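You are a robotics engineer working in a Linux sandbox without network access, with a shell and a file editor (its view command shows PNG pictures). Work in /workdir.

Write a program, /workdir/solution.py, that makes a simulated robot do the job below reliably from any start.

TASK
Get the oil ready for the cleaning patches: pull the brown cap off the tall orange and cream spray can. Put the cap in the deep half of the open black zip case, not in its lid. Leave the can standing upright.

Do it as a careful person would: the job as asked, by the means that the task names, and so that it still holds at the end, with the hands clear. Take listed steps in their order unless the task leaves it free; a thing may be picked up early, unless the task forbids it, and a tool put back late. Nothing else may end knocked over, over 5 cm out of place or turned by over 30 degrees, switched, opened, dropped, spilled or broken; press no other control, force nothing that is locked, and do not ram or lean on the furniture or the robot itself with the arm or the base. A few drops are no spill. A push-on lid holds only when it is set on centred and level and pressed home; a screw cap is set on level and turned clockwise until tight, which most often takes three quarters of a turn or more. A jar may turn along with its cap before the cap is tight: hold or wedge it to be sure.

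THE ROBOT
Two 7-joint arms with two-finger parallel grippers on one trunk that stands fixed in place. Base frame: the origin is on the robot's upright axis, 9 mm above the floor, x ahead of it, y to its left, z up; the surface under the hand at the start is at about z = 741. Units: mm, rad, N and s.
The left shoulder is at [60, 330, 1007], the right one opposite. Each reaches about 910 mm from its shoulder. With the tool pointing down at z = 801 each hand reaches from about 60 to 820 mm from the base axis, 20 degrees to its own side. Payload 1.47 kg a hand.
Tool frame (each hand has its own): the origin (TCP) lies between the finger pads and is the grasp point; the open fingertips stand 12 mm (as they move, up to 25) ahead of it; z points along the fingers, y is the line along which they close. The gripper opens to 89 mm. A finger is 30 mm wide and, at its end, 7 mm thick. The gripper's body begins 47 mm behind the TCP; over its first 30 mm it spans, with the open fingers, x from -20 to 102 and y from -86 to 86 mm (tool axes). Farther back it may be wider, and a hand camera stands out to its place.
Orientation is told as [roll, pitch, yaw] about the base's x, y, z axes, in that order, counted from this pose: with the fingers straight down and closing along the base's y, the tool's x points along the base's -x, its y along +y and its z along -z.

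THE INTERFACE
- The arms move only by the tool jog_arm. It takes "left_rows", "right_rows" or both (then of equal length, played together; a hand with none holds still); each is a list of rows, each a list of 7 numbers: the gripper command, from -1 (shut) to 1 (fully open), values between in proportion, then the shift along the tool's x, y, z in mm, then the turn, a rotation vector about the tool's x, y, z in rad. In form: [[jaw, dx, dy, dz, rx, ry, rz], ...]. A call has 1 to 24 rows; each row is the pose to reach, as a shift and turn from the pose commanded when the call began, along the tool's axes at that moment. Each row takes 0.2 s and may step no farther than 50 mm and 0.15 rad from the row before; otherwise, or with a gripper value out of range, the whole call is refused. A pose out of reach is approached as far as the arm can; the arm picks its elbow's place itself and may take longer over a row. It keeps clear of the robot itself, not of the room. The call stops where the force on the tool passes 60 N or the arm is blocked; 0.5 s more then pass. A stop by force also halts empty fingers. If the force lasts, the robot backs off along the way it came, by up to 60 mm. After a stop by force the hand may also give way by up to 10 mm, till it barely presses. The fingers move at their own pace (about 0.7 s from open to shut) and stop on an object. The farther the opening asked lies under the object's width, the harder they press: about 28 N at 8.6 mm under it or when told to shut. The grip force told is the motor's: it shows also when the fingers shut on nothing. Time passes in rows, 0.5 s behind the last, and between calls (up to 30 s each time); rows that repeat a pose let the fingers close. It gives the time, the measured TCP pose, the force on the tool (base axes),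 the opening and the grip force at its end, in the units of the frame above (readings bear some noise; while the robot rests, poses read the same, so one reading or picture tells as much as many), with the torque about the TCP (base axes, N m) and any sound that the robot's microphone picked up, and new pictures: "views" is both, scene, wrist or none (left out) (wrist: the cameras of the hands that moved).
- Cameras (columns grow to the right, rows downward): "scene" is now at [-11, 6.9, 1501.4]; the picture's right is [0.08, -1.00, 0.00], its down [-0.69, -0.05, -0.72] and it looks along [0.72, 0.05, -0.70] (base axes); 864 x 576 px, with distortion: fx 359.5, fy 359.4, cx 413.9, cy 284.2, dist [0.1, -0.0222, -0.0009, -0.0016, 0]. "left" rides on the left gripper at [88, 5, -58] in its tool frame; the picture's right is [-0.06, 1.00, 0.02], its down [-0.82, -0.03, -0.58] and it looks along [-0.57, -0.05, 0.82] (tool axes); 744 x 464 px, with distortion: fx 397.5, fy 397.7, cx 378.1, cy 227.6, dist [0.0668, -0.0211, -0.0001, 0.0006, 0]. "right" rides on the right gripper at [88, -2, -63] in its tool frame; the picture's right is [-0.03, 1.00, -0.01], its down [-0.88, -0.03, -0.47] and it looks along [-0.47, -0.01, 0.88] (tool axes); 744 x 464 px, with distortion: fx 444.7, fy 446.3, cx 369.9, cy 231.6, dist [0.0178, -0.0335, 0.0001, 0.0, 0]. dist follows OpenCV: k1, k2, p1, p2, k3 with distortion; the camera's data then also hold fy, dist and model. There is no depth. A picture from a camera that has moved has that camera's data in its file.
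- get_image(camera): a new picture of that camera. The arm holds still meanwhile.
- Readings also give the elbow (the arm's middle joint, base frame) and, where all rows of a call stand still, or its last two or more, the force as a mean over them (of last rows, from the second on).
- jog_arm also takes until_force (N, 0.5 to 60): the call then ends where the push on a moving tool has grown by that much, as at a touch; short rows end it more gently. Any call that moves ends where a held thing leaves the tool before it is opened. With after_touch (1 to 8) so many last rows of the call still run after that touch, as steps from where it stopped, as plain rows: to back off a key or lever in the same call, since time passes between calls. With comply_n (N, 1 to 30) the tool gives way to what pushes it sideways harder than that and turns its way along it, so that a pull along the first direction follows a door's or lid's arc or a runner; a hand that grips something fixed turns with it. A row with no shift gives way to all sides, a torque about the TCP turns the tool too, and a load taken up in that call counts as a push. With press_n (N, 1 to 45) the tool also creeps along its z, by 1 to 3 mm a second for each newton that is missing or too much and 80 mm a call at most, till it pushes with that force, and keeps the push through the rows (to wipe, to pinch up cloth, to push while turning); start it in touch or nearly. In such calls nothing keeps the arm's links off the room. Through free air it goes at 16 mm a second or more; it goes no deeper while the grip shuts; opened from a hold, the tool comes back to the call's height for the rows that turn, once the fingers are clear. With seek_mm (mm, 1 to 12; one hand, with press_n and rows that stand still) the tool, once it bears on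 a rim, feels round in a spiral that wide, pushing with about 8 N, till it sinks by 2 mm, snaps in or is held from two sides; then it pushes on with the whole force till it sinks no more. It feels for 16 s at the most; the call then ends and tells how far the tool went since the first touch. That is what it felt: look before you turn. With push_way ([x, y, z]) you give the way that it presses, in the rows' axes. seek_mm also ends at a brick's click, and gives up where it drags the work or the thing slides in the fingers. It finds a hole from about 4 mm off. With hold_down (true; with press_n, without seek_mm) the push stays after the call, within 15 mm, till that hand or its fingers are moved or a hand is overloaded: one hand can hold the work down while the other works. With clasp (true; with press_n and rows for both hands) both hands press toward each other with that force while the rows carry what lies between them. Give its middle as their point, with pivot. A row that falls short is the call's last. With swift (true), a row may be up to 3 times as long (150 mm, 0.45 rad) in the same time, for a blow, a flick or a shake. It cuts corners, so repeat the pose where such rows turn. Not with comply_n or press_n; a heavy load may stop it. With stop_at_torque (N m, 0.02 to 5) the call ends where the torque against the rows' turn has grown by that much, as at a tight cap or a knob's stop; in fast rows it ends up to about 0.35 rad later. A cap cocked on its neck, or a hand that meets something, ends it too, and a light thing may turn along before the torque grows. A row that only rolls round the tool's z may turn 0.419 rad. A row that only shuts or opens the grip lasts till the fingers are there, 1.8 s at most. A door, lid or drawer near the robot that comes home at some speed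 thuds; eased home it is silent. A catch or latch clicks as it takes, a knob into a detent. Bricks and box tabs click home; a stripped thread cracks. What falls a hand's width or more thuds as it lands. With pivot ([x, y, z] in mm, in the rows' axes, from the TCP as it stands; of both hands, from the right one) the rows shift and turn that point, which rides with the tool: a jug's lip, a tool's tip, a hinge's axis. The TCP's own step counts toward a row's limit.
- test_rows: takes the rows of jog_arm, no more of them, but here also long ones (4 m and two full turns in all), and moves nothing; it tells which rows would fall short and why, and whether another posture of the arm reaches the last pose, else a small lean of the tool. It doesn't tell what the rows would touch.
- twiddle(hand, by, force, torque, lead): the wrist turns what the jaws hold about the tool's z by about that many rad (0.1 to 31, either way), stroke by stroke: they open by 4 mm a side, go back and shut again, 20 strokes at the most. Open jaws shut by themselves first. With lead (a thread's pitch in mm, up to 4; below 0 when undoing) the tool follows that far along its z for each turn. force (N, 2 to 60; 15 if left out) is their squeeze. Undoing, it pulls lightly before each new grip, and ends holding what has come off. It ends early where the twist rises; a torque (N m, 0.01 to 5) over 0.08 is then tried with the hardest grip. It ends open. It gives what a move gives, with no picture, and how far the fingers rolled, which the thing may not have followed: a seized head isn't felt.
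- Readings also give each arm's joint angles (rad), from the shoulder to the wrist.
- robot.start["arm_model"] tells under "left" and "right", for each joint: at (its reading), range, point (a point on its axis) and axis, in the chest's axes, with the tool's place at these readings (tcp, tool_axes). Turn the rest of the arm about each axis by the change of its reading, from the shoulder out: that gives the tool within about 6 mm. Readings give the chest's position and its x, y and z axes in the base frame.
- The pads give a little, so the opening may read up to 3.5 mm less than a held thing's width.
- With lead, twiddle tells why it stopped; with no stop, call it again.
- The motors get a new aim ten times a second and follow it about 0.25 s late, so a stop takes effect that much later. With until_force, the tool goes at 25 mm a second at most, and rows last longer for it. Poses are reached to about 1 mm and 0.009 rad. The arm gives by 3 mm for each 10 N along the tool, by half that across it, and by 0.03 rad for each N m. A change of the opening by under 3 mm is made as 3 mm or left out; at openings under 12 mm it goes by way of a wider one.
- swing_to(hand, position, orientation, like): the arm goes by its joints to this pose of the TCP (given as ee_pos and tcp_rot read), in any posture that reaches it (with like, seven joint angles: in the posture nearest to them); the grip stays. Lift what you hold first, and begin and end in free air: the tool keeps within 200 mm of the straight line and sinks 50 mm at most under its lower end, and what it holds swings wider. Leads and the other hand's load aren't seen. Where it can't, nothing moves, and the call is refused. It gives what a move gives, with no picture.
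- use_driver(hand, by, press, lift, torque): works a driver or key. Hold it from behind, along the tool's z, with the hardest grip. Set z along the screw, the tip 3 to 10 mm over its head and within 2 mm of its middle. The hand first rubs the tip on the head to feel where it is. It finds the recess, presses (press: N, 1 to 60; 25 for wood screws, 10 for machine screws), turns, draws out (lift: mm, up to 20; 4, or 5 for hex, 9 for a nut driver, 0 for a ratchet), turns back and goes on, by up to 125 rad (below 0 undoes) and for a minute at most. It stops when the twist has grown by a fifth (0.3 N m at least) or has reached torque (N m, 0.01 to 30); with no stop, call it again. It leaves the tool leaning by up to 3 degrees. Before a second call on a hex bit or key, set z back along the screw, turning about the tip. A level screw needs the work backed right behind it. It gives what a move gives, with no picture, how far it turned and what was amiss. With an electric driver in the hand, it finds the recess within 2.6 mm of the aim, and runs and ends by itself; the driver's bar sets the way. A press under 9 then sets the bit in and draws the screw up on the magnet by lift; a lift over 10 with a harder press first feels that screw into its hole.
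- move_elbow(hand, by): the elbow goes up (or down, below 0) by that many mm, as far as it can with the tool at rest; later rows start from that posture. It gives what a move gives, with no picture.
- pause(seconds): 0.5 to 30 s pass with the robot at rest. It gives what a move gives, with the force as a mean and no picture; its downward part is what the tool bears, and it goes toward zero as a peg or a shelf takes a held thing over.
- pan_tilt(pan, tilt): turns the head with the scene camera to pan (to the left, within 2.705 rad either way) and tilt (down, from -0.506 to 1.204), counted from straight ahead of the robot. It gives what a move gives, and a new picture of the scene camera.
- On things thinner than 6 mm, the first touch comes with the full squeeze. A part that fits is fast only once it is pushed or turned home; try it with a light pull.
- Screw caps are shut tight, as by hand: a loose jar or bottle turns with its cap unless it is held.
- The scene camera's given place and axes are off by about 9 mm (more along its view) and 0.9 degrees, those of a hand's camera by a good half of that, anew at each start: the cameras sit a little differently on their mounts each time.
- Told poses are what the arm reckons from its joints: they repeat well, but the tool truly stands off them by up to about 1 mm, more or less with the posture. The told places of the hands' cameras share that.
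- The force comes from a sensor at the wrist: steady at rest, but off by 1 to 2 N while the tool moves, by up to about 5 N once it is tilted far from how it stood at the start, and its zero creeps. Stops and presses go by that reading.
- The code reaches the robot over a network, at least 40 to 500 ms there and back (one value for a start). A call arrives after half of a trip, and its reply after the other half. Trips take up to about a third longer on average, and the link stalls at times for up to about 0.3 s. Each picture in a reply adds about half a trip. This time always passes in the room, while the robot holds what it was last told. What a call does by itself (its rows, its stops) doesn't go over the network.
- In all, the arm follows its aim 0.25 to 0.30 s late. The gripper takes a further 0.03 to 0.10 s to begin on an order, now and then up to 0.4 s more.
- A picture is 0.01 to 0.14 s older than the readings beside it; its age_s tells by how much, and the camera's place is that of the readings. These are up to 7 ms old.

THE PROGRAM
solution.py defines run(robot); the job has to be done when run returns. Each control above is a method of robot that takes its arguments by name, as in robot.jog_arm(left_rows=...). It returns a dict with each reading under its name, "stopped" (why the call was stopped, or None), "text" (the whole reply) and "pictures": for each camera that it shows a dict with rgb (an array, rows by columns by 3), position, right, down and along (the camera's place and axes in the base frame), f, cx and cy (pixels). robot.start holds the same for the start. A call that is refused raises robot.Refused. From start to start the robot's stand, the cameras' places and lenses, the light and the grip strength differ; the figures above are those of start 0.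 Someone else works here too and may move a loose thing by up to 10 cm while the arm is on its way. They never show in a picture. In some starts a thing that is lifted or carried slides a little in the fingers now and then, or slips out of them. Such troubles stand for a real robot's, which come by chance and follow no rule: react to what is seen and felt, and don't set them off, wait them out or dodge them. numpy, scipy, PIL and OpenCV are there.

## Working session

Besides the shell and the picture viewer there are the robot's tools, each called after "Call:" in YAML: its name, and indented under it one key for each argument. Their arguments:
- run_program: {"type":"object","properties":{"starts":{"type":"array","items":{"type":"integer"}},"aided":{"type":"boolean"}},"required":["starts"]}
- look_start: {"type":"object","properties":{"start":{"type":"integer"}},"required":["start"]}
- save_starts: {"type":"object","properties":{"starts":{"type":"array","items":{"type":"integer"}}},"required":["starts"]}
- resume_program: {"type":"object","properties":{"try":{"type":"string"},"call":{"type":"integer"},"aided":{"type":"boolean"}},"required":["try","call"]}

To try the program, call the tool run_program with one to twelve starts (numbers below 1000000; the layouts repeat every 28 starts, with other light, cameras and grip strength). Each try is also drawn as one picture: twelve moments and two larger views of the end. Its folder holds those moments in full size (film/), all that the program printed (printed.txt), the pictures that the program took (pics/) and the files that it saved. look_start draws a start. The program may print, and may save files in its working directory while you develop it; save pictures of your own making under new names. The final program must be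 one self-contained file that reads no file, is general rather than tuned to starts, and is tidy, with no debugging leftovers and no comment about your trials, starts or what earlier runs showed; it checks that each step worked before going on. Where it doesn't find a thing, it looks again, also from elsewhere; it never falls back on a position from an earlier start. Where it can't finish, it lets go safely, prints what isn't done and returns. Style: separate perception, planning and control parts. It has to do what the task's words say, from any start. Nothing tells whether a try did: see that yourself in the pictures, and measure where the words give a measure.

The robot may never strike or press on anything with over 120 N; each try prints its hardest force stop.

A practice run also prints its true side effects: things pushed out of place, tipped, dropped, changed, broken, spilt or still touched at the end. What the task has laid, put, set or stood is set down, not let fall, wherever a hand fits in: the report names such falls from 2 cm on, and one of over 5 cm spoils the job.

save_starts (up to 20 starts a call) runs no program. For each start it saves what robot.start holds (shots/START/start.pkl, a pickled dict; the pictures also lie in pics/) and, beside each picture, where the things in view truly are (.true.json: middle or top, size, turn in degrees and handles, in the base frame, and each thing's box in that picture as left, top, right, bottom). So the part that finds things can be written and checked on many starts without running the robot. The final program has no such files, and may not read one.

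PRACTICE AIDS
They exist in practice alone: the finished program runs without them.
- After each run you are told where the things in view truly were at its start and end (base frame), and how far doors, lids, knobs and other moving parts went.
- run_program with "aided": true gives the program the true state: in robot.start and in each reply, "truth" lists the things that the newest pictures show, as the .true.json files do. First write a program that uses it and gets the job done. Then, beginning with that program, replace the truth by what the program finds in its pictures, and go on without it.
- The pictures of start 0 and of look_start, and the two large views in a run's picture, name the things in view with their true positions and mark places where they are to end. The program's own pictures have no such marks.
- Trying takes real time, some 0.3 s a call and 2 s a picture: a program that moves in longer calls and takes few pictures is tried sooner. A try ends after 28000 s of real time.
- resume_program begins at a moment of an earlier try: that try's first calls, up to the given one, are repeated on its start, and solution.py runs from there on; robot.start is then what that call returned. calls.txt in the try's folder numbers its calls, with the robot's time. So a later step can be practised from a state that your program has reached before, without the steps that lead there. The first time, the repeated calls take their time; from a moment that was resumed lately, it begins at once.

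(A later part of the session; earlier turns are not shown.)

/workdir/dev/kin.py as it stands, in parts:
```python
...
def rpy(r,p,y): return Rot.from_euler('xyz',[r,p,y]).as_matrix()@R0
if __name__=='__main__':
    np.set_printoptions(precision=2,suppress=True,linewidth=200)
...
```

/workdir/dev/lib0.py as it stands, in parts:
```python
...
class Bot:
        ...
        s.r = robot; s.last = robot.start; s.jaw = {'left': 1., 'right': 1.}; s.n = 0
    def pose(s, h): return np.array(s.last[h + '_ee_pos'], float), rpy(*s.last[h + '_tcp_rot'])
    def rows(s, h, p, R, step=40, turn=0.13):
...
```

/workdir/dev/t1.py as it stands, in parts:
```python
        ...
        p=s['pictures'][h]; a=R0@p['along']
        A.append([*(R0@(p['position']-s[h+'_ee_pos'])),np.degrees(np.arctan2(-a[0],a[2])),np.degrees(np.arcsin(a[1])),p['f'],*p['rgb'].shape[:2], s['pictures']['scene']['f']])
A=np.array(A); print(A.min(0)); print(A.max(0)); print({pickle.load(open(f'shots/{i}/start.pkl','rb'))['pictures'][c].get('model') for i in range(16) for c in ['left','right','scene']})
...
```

View /workdir/pics/v.png

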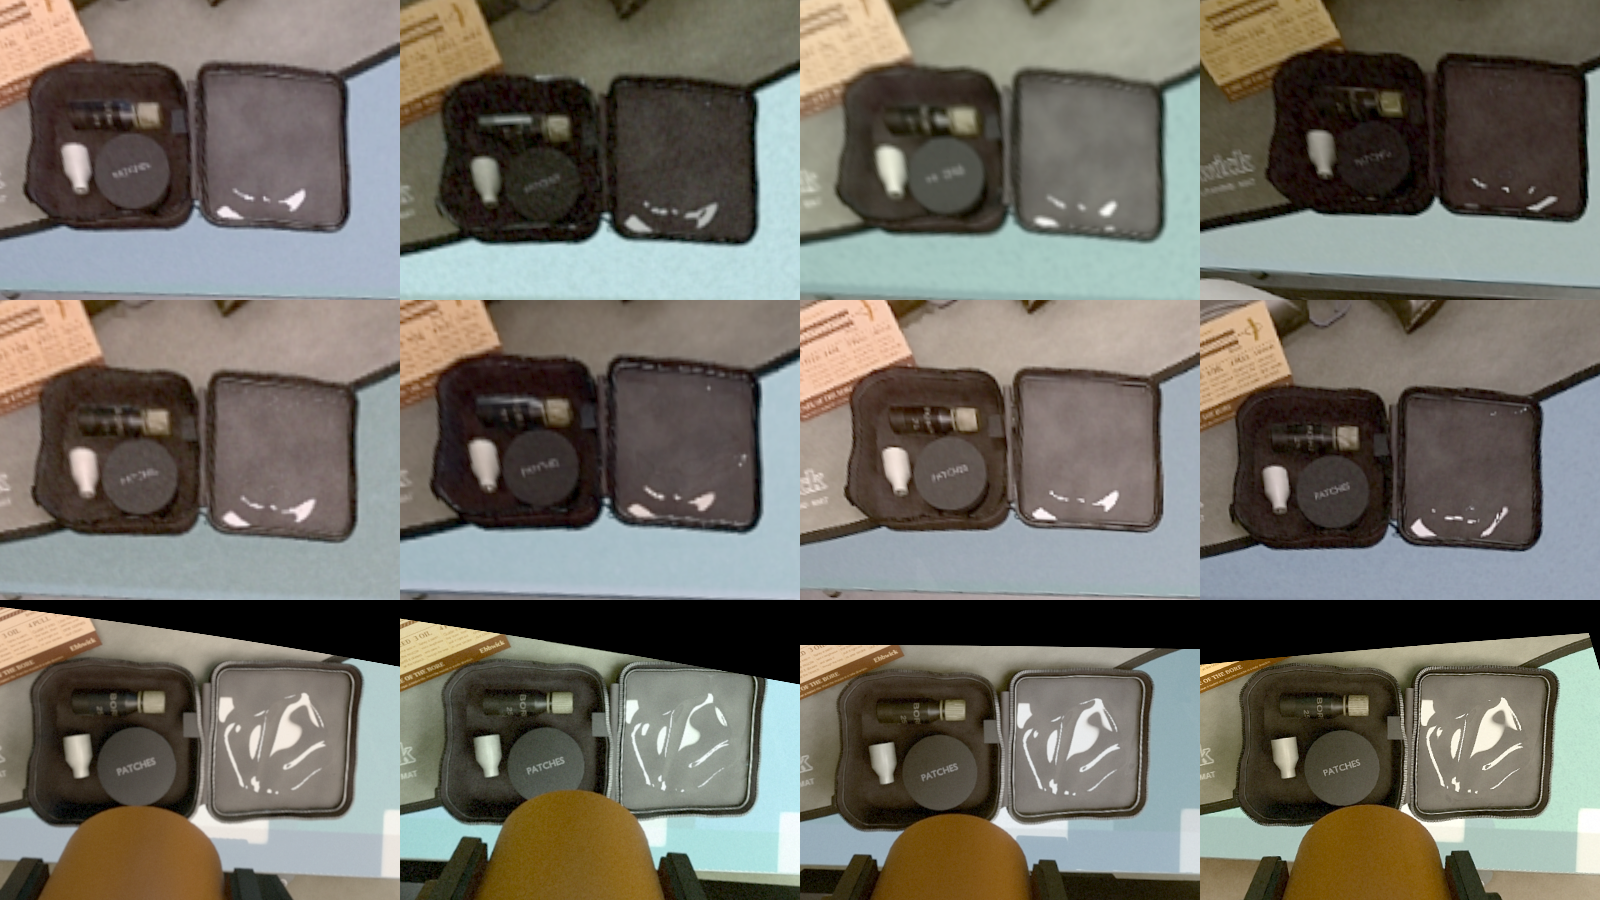

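```bash
cd /workdir; mkdir -p src; cat > src/a_head.py <<'EOF'
"""Pull the cap off the oil can, put it in the deep half of the zip case, stand the can back.

The right hand brings the can to a free spot that both arms reach and holds it there. The left hand
pulls the cap off and sets it on the level place inside the case, the lid of the patch tin. The right
hand then stands the can back where it was. Lengths are in mm, angles in rad, in the base frame.
"""
from dataclasses import dataclass, replace

import cv2
import numpy as np
from scipy import ndimage
from scipy.optimize import least_squares
from scipy.spatial.transform import Rotation

# Rough sizes of the things. Their places, heights included, are measured at each start.
RADIUS = 26.5                   # of the can and of its cap
BODY_LENGTH = 131.5             # from the can's foot to the seat of its cap
CAP_LENGTH = 46.0
TIN_RADIUS = 37.5
TIN_HEIGHT = 31.0               # of its lid over the bench
CASE_HALF = 155.0               # side of each square half of the case
BENCH_Z = 748.0                 # where searches begin; good to about 2 cm
BENCH_AREA = ((200.0, 1060.0), (-640.0, 560.0))

SHOULDER = {"left": np.array([60.0, 330.0, 1007.0]), "right": np.array([60.0, -330.0, 1007.0])}
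UP = np.array([0.0, 0.0, 1.0])
TOOL_DOWN = np.diag([-1.0, 1.0, -1.0])


class Trouble(Exception):
    """A step did not work out as planned."""


# ======================================================================================================
# Geometry
# ======================================================================================================

def unit(v):
    return v / np.maximum(np.linalg.norm(v, axis=-1, keepdims=True), 1e-9)


def heading(yaw):
    """The level unit vector, or vectors, at this angle from the base's x."""
    return np.stack([np.cos(yaw), np.sin(yaw), np.zeros_like(yaw)], axis=-1)


def bearing(v):
    return float(np.arctan2(v[1], v[0]))


def flat_distance(a, b):
    return np.linalg.norm((a - b)[..., :2], axis=-1)


def at_height(point, z):
    return np.array([point[0], point[1], z])


def turn(rotvec):
    return Rotation.from_rotvec(rotvec).as_matrix()


def turn_between(a, b):
    """The smallest rotation that takes direction a to direction b."""
    normal = np.cross(a, b)
    return turn(unit(normal) * np.arctan2(np.linalg.norm(normal), a @ b))


def around(point, reach):
    """The square area about a point."""
    return (point[0] - reach, point[0] + reach), (point[1] - reach, point[1] + reach)


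def level_grid(area, z, step):
    """Points that cover an area at one height; rows go with x, columns with y."""
    x, y = np.meshgrid(*(np.arange(low, high + step / 2, step) for low, high in area), indexing="ij")
    return np.stack([x, y, np.full_like(x, z)], axis=-1)


@dataclass(frozen=True)
class Pose:
    """A tool's place and its axes, as columns."""
    place: np.ndarray
    axes: np.ndarray

    def shifted(self, by):
        return Pose(self.place + by, self.axes)


@dataclass(frozen=True)
class Cylinder:
    """The can, its cap or the tin's lid: the middle of its foot end and the way to its other end."""
    foot: np.ndarray
    axis: np.ndarray
    length: float
    radius: float = RADIUS

    def at(self, height):
        return self.foot + height * self.axis

    @property
    def middle(self):
        return self.at(self.length / 2)

    @property
    def top(self):
        return self.at(self.length)

    @property
    def upright(self):
        return self.axis[2] > 0.9

    def relative_to(self, pose):
        return replace(self, foot=pose.axes.T @ (self.foot - pose.place), axis=pose.axes.T @ self.axis)

    def carried_by(self, pose):
        return replace(self, foot=pose.axes @ self.foot + pose.place, axis=pose.axes @ self.axis)


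EOF
cat > src/b_perc.py <<'EOF'
# ======================================================================================================
# Perception
# ======================================================================================================

LIGHT, WARMTH, REDNESS = range(3)


def tones(rgb):
    """Log brightness, red over blue and red over green. Their differences ignore exposure and cast."""
    red, green, blue = np.moveaxis(rgb + 10.0, -1, 0)
    return np.log(np.stack([(red + green + blue) / 3, red / blue, red / green], axis=-1))


def ramp(value, low, high):
    return np.clip((value - low) / (high - low), 0.0, 1.0)


class View:
    """A picture with its camera's model."""

    def __init__(self, picture):
        self.rgb = cv2.GaussianBlur(np.asarray(picture["rgb"], np.float32), (0, 0), 0.7)
        self.eye = np.asarray(picture["position"], float)
        self.axes = np.array([picture["right"], picture["down"], picture["along"]], float)
        self.focal = np.array([picture["f"], picture.get("fy", picture["f"])])
        self.centre = np.array([picture["cx"], picture["cy"]])
        self.dist = np.asarray(picture.get("dist", np.zeros(5)), float)

    def project(self, points):
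        local = (points - self.eye) @ self.axes.T
        depth = np.maximum(local[..., 2], 1e-3)
        x, y = np.clip(local[..., 0] / depth, -9, 9), np.clip(local[..., 1] / depth, -9, 9)
        k1, k2, p1, p2, k3 = self.dist
        r2 = np.minimum(x * x + y * y, 2.5)     # the lens model only holds within the picture
        gain = 1 + r2 * (k1 + r2 * (k2 + r2 * k3))
        bent = [x * gain + 2 * p1 * x * y + p2 * (r2 + 2 * x * x),
                y * gain + 2 * p2 * x * y + p1 * (r2 + 2 * y * y)]
        return np.stack(bent, axis=-1) * self.focal + self.centre

    def shows(self, pixels, margin=2):
        size = np.array(self.rgb.shape[1::-1])
        return np.all((pixels >= margin) & (pixels < size - 1 - margin), axis=-1)

    def colours(self, pixels):
        """Colours at a two-dimensional array of pixels."""
        return cv2.remap(self.rgb, pixels.astype(np.float32), None, cv2.INTER_LINEAR,
                         borderMode=cv2.BORDER_REPLICATE)

    def tones_at(self, points):
        """Tones at a two-dimensional array of points, and which of the points are in the picture."""
        pixels = self.project(points)
        return tones(self.colours(pixels)), self.shows(pixels)

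    def pixels_per_mm(self, point):
        return self.focal[0] / np.linalg.norm(point - self.eye)


def facing(view, foot, axis):
    """Unit vectors across a cylinder's axis: toward the camera, and sideways as it sees them."""
    side = unit(np.cross(axis, view.eye - foot))
    return np.cross(side, axis), side


# ---- Coarse search: try a shape at many places and see where the colours suit it ----------------------

def masked_mean(values, mask, otherwise):
    count = mask.sum(axis=1)
    return np.where(count > 0, (values * mask).sum(axis=1) / np.maximum(count, 1), otherwise)


def probe(view, feet, axes, heights):
    """Look at many trial cylinders at some heights along them.

    Gives, by trial and height, the tone of the wall, how well the wall stands out as warmer than what
    lies to both sides of it, and whether it is in the picture.
    """
    front, side = (v[:, None] for v in facing(view, feet, axes))
    spine = feet[:, None] + np.asarray(heights, float)[:, None] * axes[:, None]
    wall, seen = view.tones_at(spine + RADIUS * front)
    steps = []
    for way in (-side, side):
        inner, _ = view.tones_at(spine + RADIUS * (0.72 * way + 0.69 * front))
        outer, _ = view.tones_at(spine + RADIUS * 1.35 * way)
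        step = inner - outer
        steps.append(ramp(step[..., WARMTH], 0.0, 0.3) * ramp(np.linalg.norm(step, axis=-1), 0.1, 0.45))
        wall = wall + inner
    return wall / 3, (np.minimum(*steps) + np.mean(steps, axis=0)) / 2, seen


def past_end(view, ends, outward):
    """Tones just beyond the outline of cylinders' ends, tones just within it, and which are in view."""
    front, _ = facing(view, ends, outward)
    sight = unit(ends - view.eye)
    along = np.sum(sight * outward, axis=-1, keepdims=True)
    rim = ends + RADIUS * front * np.sign(along)
    away = unit(outward - along * sight)
    both, seen = view.tones_at(np.stack([rim + 9 * away, rim - 9 * away], axis=1))
    return both[:, 0], both[:, 1], seen.all(axis=1)


def can_likeness(view, feet, axes, length):
    """From 0 to 1: a brown foot, a cream label and, at full length, a brown cap, on a cooler ground."""
    foot, label, cap = slice(0, 2), slice(2, 7), slice(7, 10)
    wall, stands_out, seen = probe(view, feet, axes, [12, 22, 54, 66, 82, 100, 118, 143, 154, 166])
    cream = [masked_mean(wall[:, label, tone], seen[:, label], 0.0)[:, None] for tone in (LIGHT, REDNESS)]
    brown = ramp(cream[0] - wall[..., LIGHT], 0.05, 0.5) * ramp(wall[..., REDNESS] - cream[1], -0.1, 0.25)
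    even = 1 - ramp(np.abs(cream[0] - wall[..., LIGHT]), 0.15, 0.6)
    marks = [masked_mean((stands_out * even)[:, label], seen[:, label], 0.0),
             masked_mean((brown * (0.5 + 0.5 * stands_out))[:, foot], seen[:, foot], 0.3) * 0.75 + 0.25]
    if length > BODY_LENGTH:
        marks.append(masked_mean((stands_out * brown)[:, cap], seen[:, cap], 0.7))
    return np.prod(marks, axis=0) ** (1 / len(marks))


def cap_likeness(view, feet, axes, length):
    """From 0 to 1: an evenly brown body that stands out from its ground on all sides."""
    wall, stands_out, seen = probe(view, feet, axes, length * np.array([0.2, 0.5, 0.8]))
    tone = wall.mean(axis=1)
    neutral = np.median(tones(view.rgb[::8, ::8]), axis=(0, 1))
    marks = [stands_out.mean(axis=1) * seen.all(axis=1),
             ramp(tone[:, REDNESS] - neutral[REDNESS], 0.15, 0.55),
             1 - ramp(np.ptp(wall[..., LIGHT], axis=1), 0.1, 0.7)]
    for ends, outward in ((feet, -axes), (feet + length * axes, axes)):
        outer, inner, visible = past_end(view, ends, outward)
        marks.append(np.where(visible, ramp((inner - outer)[:, REDNESS], -0.02, 0.3), 0.3))
    return np.prod(marks, axis=0) ** 0.4


def search(view, likeness, length, middles, ways):
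    """The best of all cylinders with one of these middles and one of these axes, and its likeness."""
    middles = middles.reshape(-1, 3)
    middles = middles[view.shows(view.project(middles), margin=-80)]
    best, best_mark = None, 0.0
    for axis in ways:
        for first in range(0, len(middles), 20000):
            feet = middles[first:first + 20000] - axis * length / 2
            marks = likeness(view, feet, np.broadcast_to(axis, feet.shape), length)
            if marks.max() > best_mark:
                best, best_mark = Cylinder(feet[marks.argmax()], axis, length), float(marks.max())
    return best, best_mark


# ---- Fine fit: draw a cylinder's outline onto the edges in the picture --------------------------------

def outline(view, body):
    """Points round a cylinder's outline in the picture, and the outward direction at each."""
    front, side = facing(view, body.foot, body.axis)
    graze = np.arccos(min(body.radius / max((view.eye - body.foot) @ front, 1e-6), 1.0))
    eye_height = (view.eye - body.foot) @ body.axis

    def spokes(angles):
        return np.cos(angles)[:, None] * front + np.sin(angles)[:, None] * side

    near, far = np.linspace(-graze, graze, 18)[1:-1], np.linspace(graze, 2 * np.pi - graze, 18)[1:-1]
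    if body.length == 0:
        arcs = [(0.0, np.linspace(0, 2 * np.pi, 60, endpoint=False))]
    else:
        arcs = [(0.0, near if eye_height > 0 else far), (body.length, near if eye_height < body.length else far)]
    points = [body.at(height) + body.radius * spokes(angles) for height, angles in arcs]
    tangents = [spokes(angles + np.pi / 2) for _, angles in arcs]
    heights = np.arange(3.0, body.length - 2, 3.0)[:, None]
    for spoke in spokes(np.array([-graze, graze])):
        points.append(body.at(heights) + body.radius * spoke)
        tangents.append(np.ones_like(heights) * body.axis)
    points, tangents = np.concatenate(points), np.concatenate(tangents)
    pixels = view.project(points)
    normals = unit(view.project(points + 0.1 * tangents) - pixels)[:, ::-1] * [1, -1]
    outward = np.sum(normals * (pixels - view.project(body.middle)), axis=1, keepdims=True)
    return pixels, np.where(outward < 0, -normals, normals)


def nearest_edges(view, pixels, normals, reach, tone):
    """Along each normal, the offset to the clearest edge at which a tone falls, and its weight."""
    offsets = np.arange(-reach - 4, reach + 4.1, 0.5)
    lines = pixels[:, None] + offsets[:, None] * normals[:, None]
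    beside = (normals[:, ::-1] * [1, -1])[:, None]
    rgb = np.mean([view.colours(lines + k * beside) for k in (-3, -1.5, 0, 1.5, 3)], axis=0)
    slope = np.linalg.norm(ndimage.gaussian_filter1d(rgb, 2.0, axis=1, order=1), axis=-1)
    level = ndimage.uniform_filter1d(rgb.mean(axis=-1), 25, axis=1) + 15
    profile = ndimage.gaussian_filter1d(tones(rgb)[..., tone], 2.0, axis=1)
    fall = np.roll(profile, 6, axis=1) - np.roll(profile, -6, axis=1)
    strength = np.sqrt(slope / level) * ramp(fall, 0.02, 0.3) * view.shows(lines, margin=4)
    strength *= (np.abs(offsets) <= reach) * (1 - 0.3 * (offsets / reach) ** 2)
    return offsets[strength.argmax(axis=1)], ramp(strength.max(axis=1), 0.01, 0.08)


def fit(view, guess, slack, tilts=(), tone=WARMTH):
    """Fit a cylinder to the picture, from a guess that is good to about slack mm.

    It may shift freely and turn about the given axes. Gives the cylinder and the share of its outline,
    as far as that is in view, that lies on an edge.
    """
    tilts = np.reshape(tilts, (-1, 3))

    def moved(change):
        axis = turn(change[3:] @ tilts / 60) @ guess.axis
        return replace(guess, foot=guess.middle + change[:3] - axis * guess.length / 2, axis=axis)

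    def misfit(change, edges, normals, weights, scale):
        gaps = np.sum((outline(view, moved(change))[0] - edges) * normals, axis=1)
        return np.concatenate([weights * scale * np.arctan(gaps / scale), 0.15 * change])

    change = np.zeros(3 + len(tilts))
    widest = max(slack * view.pixels_per_mm(guess.middle), 4.0)
    for reach in (widest, *np.geomspace(widest, 3.0, 5)):
        pixels, normals = outline(view, moved(change))
        offsets, weights = nearest_edges(view, pixels, normals, reach, tone)
        edges = pixels + offsets[:, None] * normals
        change = least_squares(misfit, change, args=(edges, normals, weights, reach / 3), max_nfev=12).x
    pixels, normals = outline(view, moved(change))
    offsets, weights = nearest_edges(view, pixels, normals, 7.0, tone)
    visible = view.shows(pixels, margin=6)
    on_edge = visible & (np.abs(offsets) <= 2.5) & (weights > 0.3)
    return moved(change), on_edge.sum() / max(visible.sum(), len(pixels) / 4)


EOF
cat > dev/common.py <<'EOF'
import pickle, json, glob, time, sys
import numpy as np
np.set_printoptions(precision=1,suppress=True,linewidth=220)
exec(''.join(open(f).read() for f in sorted(glob.glob('/workdir/src/*.py'))))
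RUNS=[0,1,2,4,5,6,7,8,9,10,11,12]
def load(path):
    r=pickle.load(open(path,'rb')); return View(list(r['pictures'].values())[0]), r
def tr(things,name):
    t=[t for t in things if t['name']==name and 'centre' in t]
    return np.array([*t[0]['centre'][:2],t[0]['foot_top_z'][0]]) if t else None
def start_truth(i): return json.load(open(f'/workdir/shots/{i}/pics/000_scene.true.json'))['things']
def draw(view,*bodies):
    im=(255*(view.rgb/255)**0.7).astype('u1').copy()
    for k,b in enumerate(bodies):
        if b is None: continue
        for p in outline(view,b)[0]: cv2.circle(im,tuple(int(round(x)) for x in p),1,[(0,255,0),(255,0,255),(0,255,255)][k%3],-1)
    return im
def montage(ims,cols,w,out='/workdir/pics/v.png'):
    from PIL import Image
    h=int(w*ims[0].shape[0]/ims[0].shape[1]); W=Image.new('RGB',(w*cols,h*((len(ims)+cols-1)//cols)))
    for j,x in enumerate(ims): W.paste(Image.fromarray(x).resize((w,h)),((j%cols)*w,(j//cols)*h))
    W.save(out)
EOF
cat > dev/t2.py <<'EOF'
exec(open('/workdir/dev/common.py').read())
L=BODY_LENGTH+CAP_LENGTH
for kind,ids in (('start',range(16)),('s0',RUNS)):
  for i in ids:
    v=View(pickle.load(open(f'shots/{i}/start.pkl','rb'))['pictures']['scene']) if kind=='start' else load(f'runs/005_start{i}/s0.pkl')[0]
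    t=tr(start_truth(i),'gun oil can'); t0=time.time()
    g=level_grid(BENCH_AREA,BENCH_Z+L/2,5.0).reshape(-1,3)
    c,m=search(v,can_likeness,L,g,[UP]); dt=time.time()-t0
    c2,m2=search(v,can_likeness,L,g[flat_distance(g,t)>70],[UP])
    f,q=fit(v,c,10)
    print(kind,i,c.foot-t,round(m,2),'other',c2.foot,round(m2,2),'fit',f.foot-t,round(q,2),round(dt,1))
EOF
python3 dev/t2.py
```

```text
start 0 [ 9. 13.  3.] 1.0 other [570. 290. 748.] 0.23 fit [20.9 13.6 -7.1] 0.99 0.2
start 1 [10.  6.  3.] 0.86 other [570. 275. 748.] 0.26 fit [ 22.    1.7 -10.2] 1.0 0.2
start 2 [ 10. -22. -11.] 0.97 other [ 475. -555.  748.] 0.54 fit [ 15.3 -21.4 -19.6] 0.99 0.2
start 3 [ 2. 13.  4.] 1.0 other [650. 200. 748.] 0.26 fit [14.5 14.7 -4. ] 0.99 0.2
start 4 [ 22. -18.   3.] 0.93 other [ 790. -565.  748.] 0.56 fit [ 32.  -20.5  -6.7] 0.99 0.2
start 5 [-4. -1. -3.] 1.0 other [685.  55. 748.] 0.28 fit [  5.7   0.7 -14.5] 0.97 0.2
start 6 [ 29. -11.   2.] 0.88 other [ 685. -595.  748.] 0.35 fit [ 37.2 -11.2  -7.4] 0.99 0.2
start 7 [ 4.  7. -2.] 1.0 other [ 210. -630.  748.] 0.31 fit [ 12.7   4.  -15.6] 0.98 0.2
start 8 [-35.  20.   1.] 1.0 other [ 485. -575.  748.] 0.56 fit [-22.8  18.1 -15.5] 0.94 0.2
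start 9 [9. 5. 2.] 0.92 other [220. 560. 748.] 0.54 fit [ 16.6   3.8 -10.7] 0.86 0.2
start 10 [ 54. -20.  -9.] 1.0 other [ 965. -205.  748.] 1.0 fit [ 53.7 -17.7  -5.7] 1.0 0.2
start 11 [ 34.   2. -13.] 1.0 other [ 965. -145.  748.] 0.62 fit [ 39.2   6.  -10.5] 1.0 0.2
start 12 [  3.   9. -10.] 1.0 other [585. 295. 748.] 0.24 fit [  5.4  13.7 -18.8] 0.97 0.2
start 13 [10. 17. -5.] 0.71 other [ 215. -640.  748.] 0.47 fit [ 23.7  14.1 -15.5] 0.95 0.2
start 14 [-31.  15.   1.] 1.0 other [ 490. -640.  748.] 0.56 fit [-16.4   9.6 -16.8] 0.97 0.2
start 15 [19.  2. -1.] 0.72 other [570. 305. 748.] 0.26 fit [ 24.7   4.1 -13.3] 0.89 0.2
s0 0 [ 9. 13.  3.] 1.0 other [610. 190. 748.] 0.26 fit [20.7 14.  -6.4] 0.99 0.2
s0 1 [ 5. 11.  3.] 0.84 other [640. 120. 748.] 0.36 fit [18.7  3.6 -9.1] 0.99 0.2
s0 2 [ 10. -17. -11.] 0.9 other [ 675. -620.  748.] 0.25 fit [ 17.2 -16.9 -21.9] 1.0 0.2
s0 4 [ 12. -28.   3.] 0.97 other [ 670. -460.  748.] 0.3 fit [ 20.1 -30.9  -8.3] 0.95 0.2
s0 5 [-9.  4. -3.] 1.0 other [610. 145. 748.] 0.31 fit [  1.5  -0.1 -13.5] 0.98 0.2
s0 6 [19. -6.  2.] 0.89 other [ 665. -625.  748.] 0.35 fit [27.5 -8.  -4.2] 0.99 0.2
s0 7 [-1.  2. -2.] 1.0 other [570. 265. 748.] 0.34 fit [  8.9   3.8 -14.1] 0.96 0.2
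s0 8 [-35.  25.   1.] 1.0 other [ 865. -220.  748.] 0.49 fit [-22.8  22.1  -6.4] 0.9 0.2
s0 9 [9. 5. 2.] 1.0 other [ 200. -625.  748.] 0.35 fit [ 20.3   3.4 -13.8] 0.94 0.2
s0 10 [ 44. -20.  -9.] 1.0 other [ 965. -210.  748.] 0.88 fit [ 49.  -17.   -7.5] 1.0 0.2
s0 11 [ 34.   2. -13.] 1.0 other [ 965. -145.  748.] 0.61 fit [ 39.3   6.6 -11.5] 1.0 0.2
s0 12 [ -2.   9. -10.] 1.0 other [630. 170. 748.] 0.31 fit [  5.2  11.8 -21.2] 1.0 0.2
```

```bash
cd /workdir; cat > dev/t3.py <<'EOF'
exec(open('/workdir/dev/common.py').read())
L=BODY_LENGTH+CAP_LENGTH
ims=[]
for i in RUNS:
    s=f'{i:2d}'
    for name,ln in (('b1',L),('b2',L),('b3',L),('b6',BODY_LENGTH)):
        v,r=load(f'runs/005_start{i}/{name}.pkl'); t=tr(r['truth'],'gun oil can')
        g=np.array([level_grid(around(t+[21,12,0],150),BENCH_Z+dz+ln/2,4.0) for dz in (-8,0,8,16)]).reshape(-1,3)
        g=g[flat_distance(g,v.eye)>70]
        c,m=search(v,can_likeness,ln,g,[UP]); c2,m2=search(v,can_likeness,ln,g[flat_distance(g,t)>70],[UP])
        f,q=fit(v,c,12)
        s+=f' |{name} {np.round(c.foot-t).astype(int)} {m:.2f}/{m2:.2f} {np.round(f.foot-t).astype(int)} {q:.2f}'
        if name=='b3' and i in (0,1,7): ims.append(draw(v,f,c))
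        if name=='b6' and i in (0,1,7): ims.append(draw(v,f,c))
    print(s)
montage(ims,3,520)
EOF
python3 dev/t3.py
```

```text
 0 |b1 [35 10  3] 1.00/1.00 [11  3  8] 0.92 |b2 [15  2  3] 1.00/0.92 [8 3 6] 0.86 |b3 [19  2  3] 0.89/0.69 [1 2 8] 0.89 |b6 [39  2 -5] 1.00/1.00 [3 2 1] 0.86
 1 |b1 [35  2 -5] 1.00/1.00 [15 -3 -3] 0.95 |b2 [19 -6 -5] 1.00/0.92 [11 -3  0] 0.93 |b3 [15 -6 11] 0.89/0.86 [ 9 -4 15] 0.84 |b6 [19 -6 -5] 1.00/0.99 [10 -3 -1] 0.84
 2 |b1 [ 31   2 -11] 1.00/1.00 [11  4 -2] 0.94 |b2 [19  2 -3] 1.00/0.89 [7 4 0] 0.94 |b3 [27  6  5] 1.00/0.57 [4 4 2] 0.92 |b6 [ 47   6 -18] 1.00/0.99 [ 8  4 -5] 0.88
 4 |b1 [15 10 -5] 1.00/0.97 [10  8 -2] 0.94 |b2 [11 10 -5] 1.00/0.91 [6 7 1] 0.95 |b3 [23 18 11] 1.00/0.68 [ 3  6 20] 0.90 |b6 [ 3  2 -5] 1.00/0.96 [ 6  6 -6] 0.91
 5 |b1 [47  6 -3] 1.00/1.00 [20  6 -1] 0.93 |b2 [47  2 -3] 1.00/0.97 [14  5  1] 0.91 |b3 [23 10 13] 0.89/0.53 [13  5 22] 0.86 |b6 [ 71   6 -11] 1.00/1.00 [20  6 -4] 0.85
 6 |b1 [19 -6 -6] 1.00/1.00 [12 -6 -2] 0.92 |b2 [19 -2 -6] 1.00/0.94 [15 -5 -5] 0.77 |b3 [43 -2 -6] 0.89/0.79 [11 -5 14] 0.89 |b6 [15 -6 -7] 1.00/1.00 [15 -5 -7] 0.80
 7 |b1 [67 14 -2] 0.98/0.97 [32  7  0] 0.93 |b2 [43 14  6] 0.96/0.94 [27  5  1] 0.94 |b3 [51 10  6] 0.98/0.66 [24  5 21] 0.90 |b6 [55  6 -2] 1.00/1.00 [29  6 -5] 0.85
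 8 |b1 [27  2 -7] 1.00/0.95 [ 0  2 -5] 0.93 |b2 [ 3 -2 -7] 1.00/0.79 [-4  1 -4] 0.96 |b3 [7 2 1] 0.89/0.70 [-6  0  5] 0.86 |b6 [11  2 -7] 1.00/0.91 [-5  1 -5] 0.87
 9 |b1 [67 10 -6] 1.00/1.00 [18  4  2] 0.93 |b2 [39  6  2] 1.00/0.93 [11  3  3] 0.93 |b3 [15  2 10] 0.89/0.76 [9 3 3] 0.74 |b6 [59 10 -6] 1.00/1.00 [13  3 -3] 0.85
10 |b1 [47  2 -9] 1.00/1.00 [16 -3 -1] 0.94 |b2 [15  2 -1] 1.00/0.95 [12 -2  0] 0.85 |b3 [19  2 -1] 0.89/0.71 [10 -1  1] 0.79 |b6 [ 55   2 -17] 1.00/1.00 [12 -2 -5] 0.84
11 |b1 [43 14 -5] 1.00/1.00 [18  6  0] 0.93 |b2 [27  6 -5] 1.00/0.94 [12  4  0] 0.93 |b3 [23  2  3] 0.89/0.53 [8 3 2] 0.93 |b6 [ 71  18 -21] 1.00/1.00 [15  6 -5] 0.84
12 |b1 [67 -6 -2] 1.00/1.00 [18 -3  5] 0.94 |b2 [47 -2  6] 1.00/0.88 [12 -2  6] 0.91 |b3 [47 -2  6] 0.84/0.50 [ 8 -2  9] 0.88 |b6 [ 91   2 -10] 1.00/1.00 [13 -2  1] 0.86
```

```bash
cd /workdir; cat > dev/t4.py <<'EOF'
exec(open('/workdir/dev/common.py').read())
L=BODY_LENGTH+CAP_LENGTH
def tool_of(i,h,v):
    s=pickle.load(open(f'shots/{i}/start.pkl','rb')); v0=View(s['pictures'][h])
    R=Rotation.from_euler('xyz',s[h+'_tcp_rot']).as_matrix()@TOOL_DOWN
    e=R.T@(v0.eye-s[h+'_ee_pos']); C=v0.axes@R
    Rt=v.axes.T@C; return Pose(v.eye-Rt@e,Rt)
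if __name__=='__main__':
  ims=[]
  for i in (0,7,8,5):
    v,r=load(f'runs/005_start{i}/b2.pkl'); t=tr(r['truth'],'gun oil can')
    f,q=fit(v,Cylinder(t,UP,L),12); im=draw(v,f); T=tool_of(i,'right',v)
    for sx in (-15,15):
        for sy in (-44.4,44.4,-51.4,51.4):
            p=v.project(T.place+np.array([[sx,sy,12],[sx,sy,-18]])@T.axes.T).round().astype(int); cv2.line(im,tuple(p[0].tolist()),tuple(p[1].tolist()),(255,0,0),1)
    ims.append(im)
  montage(ims,2,744)
  for hs in ((8,22),(55,120),(138,170)):
    out=[]
    for i in RUNS:
        A=[];D=[]
        for name in ('b1','b2','b3','b4'):
            v,r=load(f'runs/005_start{i}/{name}.pkl')
            if name=='b1': t=tr(r['truth'],'gun oil can'); z=None
            f,q=fit(v,Cylinder(t+[8,0,0],UP,L),14)
            if z is None: z=f.foot[2]
            f=replace(f,foot=at_height(f.foot,z))
            px,n=outline(v,f); o,w=nearest_edges(v,px,n,6,WARMTH); h=np.arange(3.0,L-2,3.0); k=len(h)
            m=(h>hs[0])&(h<hs[1])&(w[32:32+k]>.5)&(w[32+k:]>.5)
            if m.sum()<3: continue
            wd=np.linalg.norm(px[32:32+k]-px[32+k:],axis=1); ratio=np.median(((o[32:32+k]+o[32+k:])/wd)[m])+1
            A.append(flat_distance(f.foot,v.eye)/RADIUS/ratio); D.append(flat_distance(t,v.eye))
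        if len(A)>1: out.append(np.polyfit(A,D,1))
    print(hs,np.array(out).T)
EOF
python3 dev/t4.py
```

```text
(8, 22) [[ 25.4  26.   25.8  25.8  26.   26.1  25.6  26.   25.5  25.8  25.4  25.8]
 [  5.   -3.5   0.9   0.8  -9.1  -2.2 -17.9  10.8  -2.4  -2.3  -1.2  -3.7]]
(55, 120) [[ 24.7  25.8  25.7  25.6  25.7  25.6  25.6  25.9  25.   25.9  25.4  25.4]
 [  7.7  -3.8   0.3   1.3  -6.8  -4.3 -17.7   8.7   1.6  -4.6  -2.6  -1.6]]
(138, 170) [[ 25.4  25.5  25.9  25.7  25.5  24.7  25.   25.9  25.4  24.8  25.4  25.4]
 [  3.2  -0.2  -2.4  -0.9  -4.5  -0.5 -13.    9.   -0.7   6.1  -3.2  -1.8]]
```

View /workdir/pics/v.png

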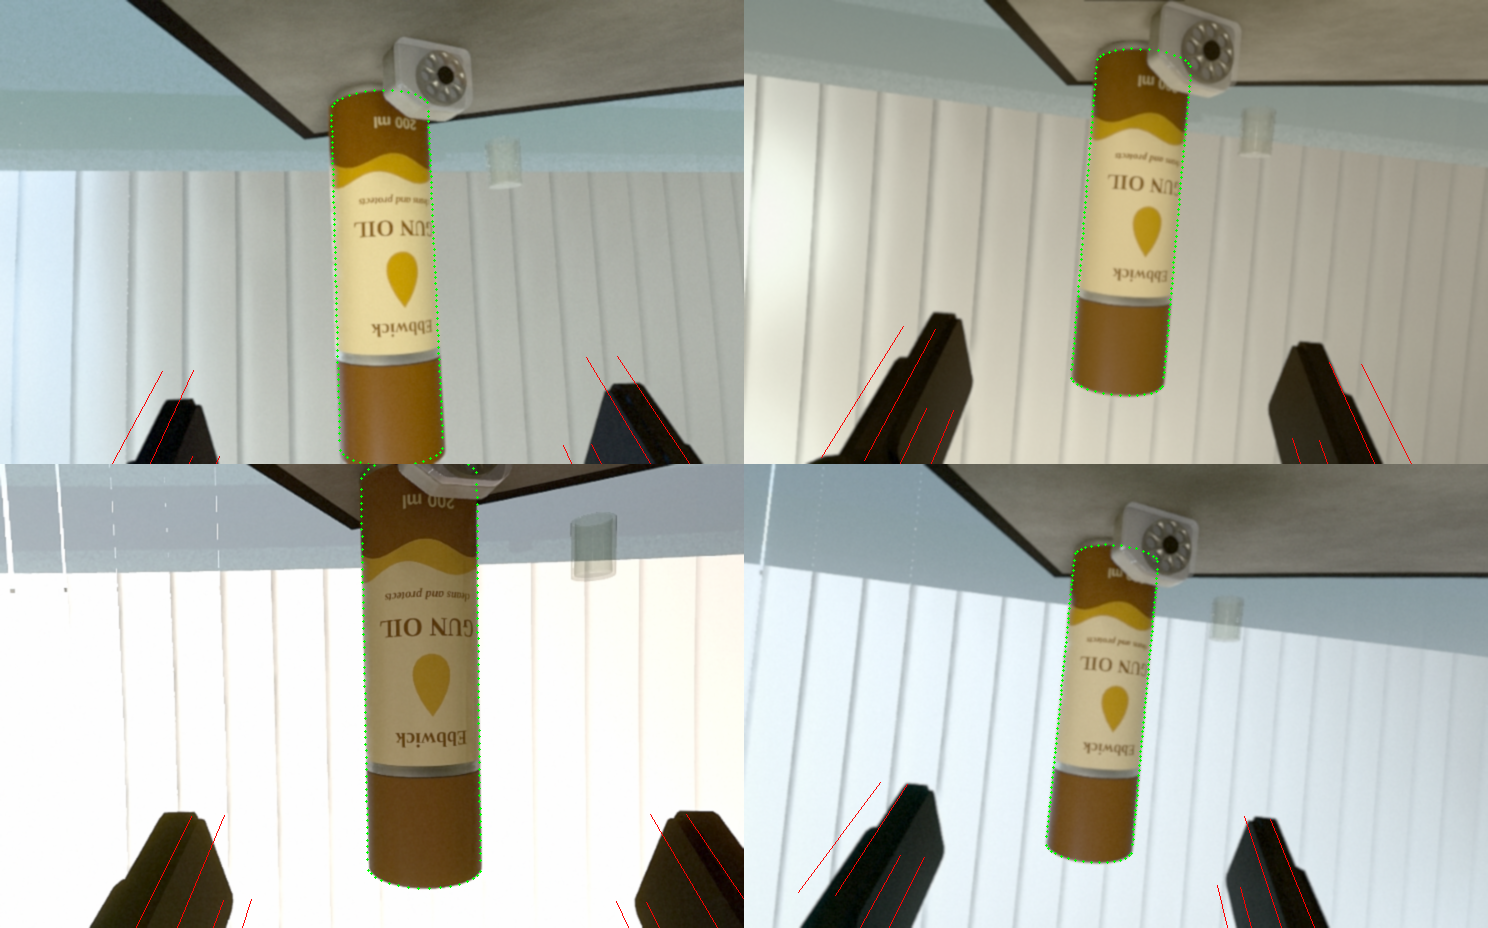

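```bash
cd /workdir
python3 - <<'EOF'
s=open('/workdir/src/b_perc.py').read()
i=s.index('def nearest_edges')
s=s[:i]+'''def nearest_edges(view, pixels, normals, reach, inside):
    """Along each normal, the offset to the clearest edge that has the given tone inside, and its weight."""
    offsets = np.arange(-reach - 4, reach + 4.1, 0.5)
    lines = pixels[:, None] + offsets[:, None] * normals[:, None]
    beside = (normals[:, ::-1] * [1, -1])[:, None]
    rgb = np.mean([view.colours(lines + k * beside) for k in (-3, -1.5, 0, 1.5, 3)], axis=0)
    slope = np.linalg.norm(ndimage.gaussian_filter1d(rgb, 2.0, axis=1, order=1), axis=-1)
    level = ndimage.uniform_filter1d(rgb.mean(axis=-1), 25, axis=1) + 15
    profile = ndimage.gaussian_filter1d(tones(rgb) @ inside, 2.0, axis=1)
    fall = np.roll(profile, 6, axis=1) - np.roll(profile, -6, axis=1)
    strength = np.sqrt(slope / level) * ramp(fall, 0.02, 0.3) * view.shows(lines, margin=4)
    strength *= (np.abs(offsets) <= reach) * (1 - 0.3 * (offsets / reach) ** 2)
    return offsets[strength.argmax(axis=1)], ramp(strength.max(axis=1), 0.01, 0.08)


def snap(view, outline_for, unknowns, widest, inside):
    """Find the small change that lays an outline on edges at most widest pixels away.

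    Gives the change and the share of the outline, as far as that is in view, that then lies on an edge.
    """
    def misfit(change, edges, normals, weights, scale):
        gaps = np.sum((outline_for(change)[0] - edges) * normals, axis=1)
        return np.concatenate([weights * scale * np.arctan(gaps / scale), 0.15 * change])

    change = np.zeros(unknowns)
    for reach in (widest, *np.geomspace(widest, 3.0, 5)):
        pixels, normals = outline_for(change)
        offsets, weights = nearest_edges(view, pixels, normals, reach, inside)
        edges = pixels + offsets[:, None] * normals
        change = least_squares(misfit, change, args=(edges, normals, weights, reach / 3), max_nfev=15).x
    pixels, normals = outline_for(change)
    offsets, weights = nearest_edges(view, pixels, normals, 7.0, inside)
    visible = view.shows(pixels, margin=6)
    on_edge = visible & (np.abs(offsets) <= 2.5) & (weights > 0.3)
    return change, on_edge.sum() / max(visible.sum(), len(pixels) / 4)


def fit(view, guess, slack, tilts=(), inside=WARMER):
    """Fit a cylinder to the picture, from a guess that is good to about slack mm.

    It may shift freely and turn about the given axes. Gives the cylinder and its share on edges.
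    """
    tilts = np.reshape(tilts, (-1, 3))

    def moved(change):
        axis = turn(change[3:] @ tilts / 60) @ guess.axis
        return replace(guess, foot=guess.middle + change[:3] - axis * guess.length / 2, axis=axis)

    widest = max(slack * view.pixels_per_mm(guess.middle), 4.0)
    change, share = snap(view, lambda c: outline(view, moved(c)), 3 + len(tilts), widest, inside)
    return moved(change), share


'''
s=s.replace('''LIGHT, WARMTH, REDNESS = range(3)
''','''LIGHT, WARMTH, REDNESS = range(3)
LIGHTER, DARKER, WARMER = np.array([[1.0, 0.0, 0.0], [-1.0, 0.0, 0.0], [0.0, 1.0, 0.0]])
''').replace("0.72 * way + 0.69 * front","0.78 * way + 0.62 * front").replace("RADIUS * 1.35","RADIUS * 1.28")
open('/workdir/src/b_perc.py','w').write(s)
s=open('/workdir/src/a_head.py').read().replace('RADIUS = 26.5 ','RADIUS = 25.8 ')
open('/workdir/src/a_head.py','w').write(s)
EOF
cat >> dev/common.py <<'EOF'
def mount(i,h):
    s=pickle.load(open(f'/workdir/shots/{i}/start.pkl','rb')); v0=View(s['pictures'][h])
    R=Rotation.from_euler('xyz',s[h+'_tcp_rot']).as_matrix()@TOOL_DOWN
    return R.T@(v0.eye-s[h+'_ee_pos']), v0.axes@R
def tool_of(i,h,v):
    e,C=mount(i,h); Rt=v.axes.T@C; return Pose(v.eye-Rt@e,Rt)
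EOF
cat > dev/t5.py <<'EOF'
exec(open('/workdir/dev/common.py').read())
L=BODY_LENGTH+CAP_LENGTH
import matplotlib
EOF
cat > dev/t5.py <<'EOF'
exec(open('/workdir/dev/common.py').read())
L=BODY_LENGTH+CAP_LENGTH-2.5
canvas=np.full((700,1400,3),255,'u1'); offs={}
for x in range(-30,31,5): 
    for o in (0,700): cv2.line(canvas,(o+350+x*10,0),(o+350+x*10,700),(150,150,150) if x==0 else (225,225,225))
for z in range(-35,31,5): cv2.line(canvas,(0,300-z*10),(1400,300-z*10),(150,150,150) if z==0 else (225,225,225))
for i in RUNS:
    E=[];D=[]
    for name in ('b1','b2'):
        v,r=load(f'runs/005_start{i}/{name}.pkl'); t=tr(r['truth'],'gun oil can')+[0,0,2.5]
        f,q=fit(v,Cylinder(t,UP,L),12); E.append(f.foot-t); D.append(flat_distance(t,v.eye))
    v3,r=load(f'runs/005_start{i}/b3.pkl'); f3,q=fit(v3,f,4)
    e=E[1]+(E[1]-E[0])*(D[1]-100)/(D[0]-D[1]); e[0]=(f3.foot-t)[0]
    T=tool_of(i,'right',v); offs[i]=-T.axes.T@e
    print(i,E[0],E[1],f3.foot-t,'->',offs[i])
    g=v.rgb.mean(-1); thr=(np.percentile(g[330:],3)+np.percentile(g[330:],50))/2
    m=((g<thr)&(tones(v.rgb)[...,REDNESS]<0.25)).astype('u1'); m[:290]=0
    eye,C=mount(i,'right'); eye=eye+offs[i]
    for c in cv2.findContours(m,cv2.RETR_EXTERNAL,cv2.CHAIN_APPROX_NONE)[0]:
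        if cv2.contourArea(c)<1500: continue
        c=c[c[:,0,1]<460].astype('f8'); K=np.array([[v.focal[0],0,v.centre[0]],[0,v.focal[1],v.centre[1]],[0,0,1]])
        n=cv2.undistortPoints(c,K,v.dist)[:,0]; d=np.c_[n,np.ones(len(n))]@C; sg=np.sign(d[:,1].mean())
        for o,yy in ((0,44.4),(700,51.4)):
            P=eye+d*((sg*yy-eye[1])/d[:,1])[:,None]
            for p in P:
                if abs(p[0])<34 and -39<p[2]<29: canvas[int(300-p[2]*10),int(o+350+p[0]*10)]=(255,0,0) if sg>0 else (0,0,255)
pickle.dump(offs,open('dev/offs.pkl','wb'))
montage([canvas],1,1400)
EOF
python3 dev/t5.py
```

```text
0 [4.3 2.4 7.1] [2.3 2.5 6. ] [-3.   1.9  7.2] -> [ 2.6 -2.9  4.9]
1 [ 7.5 -3.2 -3.4] [ 3.9 -3.4 -2.2] [ 4.1 -3.6  2.1] -> [ 1.6  3.5 -3.9]
2 [ 3.5  3.4 -2.5] [-0.5  3.  -3.6] [-0.3  3.   0.8] -> [-3.9 -2.7 -2.5]
4 [ 3.8  5.6 -2.1] [ 2.1  5.5 -0.6] [-1.3  4.2  1.3] -> [ 1.1 -5.6  0.2]
5 [11.7  5.6 -2.1] [ 7.8  4.7 -1.4] [8.  4.9 0.9] -> [ 3.9 -3.4 -7.2]
6 [ 6.1 -6.4 -3.1] [ 7.7 -5.5 -4.3] [ 6.3 -4.7 -4.1] -> [-1.4  5.1 -7.9]
7 [23.4  4.8 -1.2] [22.1  4.4 -0.4] [19.2  3.5  1.3] -> [ 10.9   0.  -16.3]
8 [-10.2   1.   -6.1] [-10.   -0.1  -6.7] [-9.6 -0.9 -2.6] -> [-11.3   0.4   4.1]
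9 [9.5 2.7 1.5] [6.1 2.2 1.3] [4.2 2.1 2.1] -> [ 3.4 -1.1 -3. ]
10 [ 9.5 -3.9 -1.6] [ 7.9 -2.5 -1. ] [ 5.8 -2.  -0. ] -> [ 2.6  2.  -4.9]
11 [10.   4.3 -1. ] [ 6.1  2.9 -1.7] [3.9 2.1 1.1] -> [ 0.3 -0.7 -4.7]
12 [10.2 -3.1  4.1] [ 5.  -2.4  3.7] [ 4.  -2.4  7.3] -> [ 4.9  1.9 -1.4]
```

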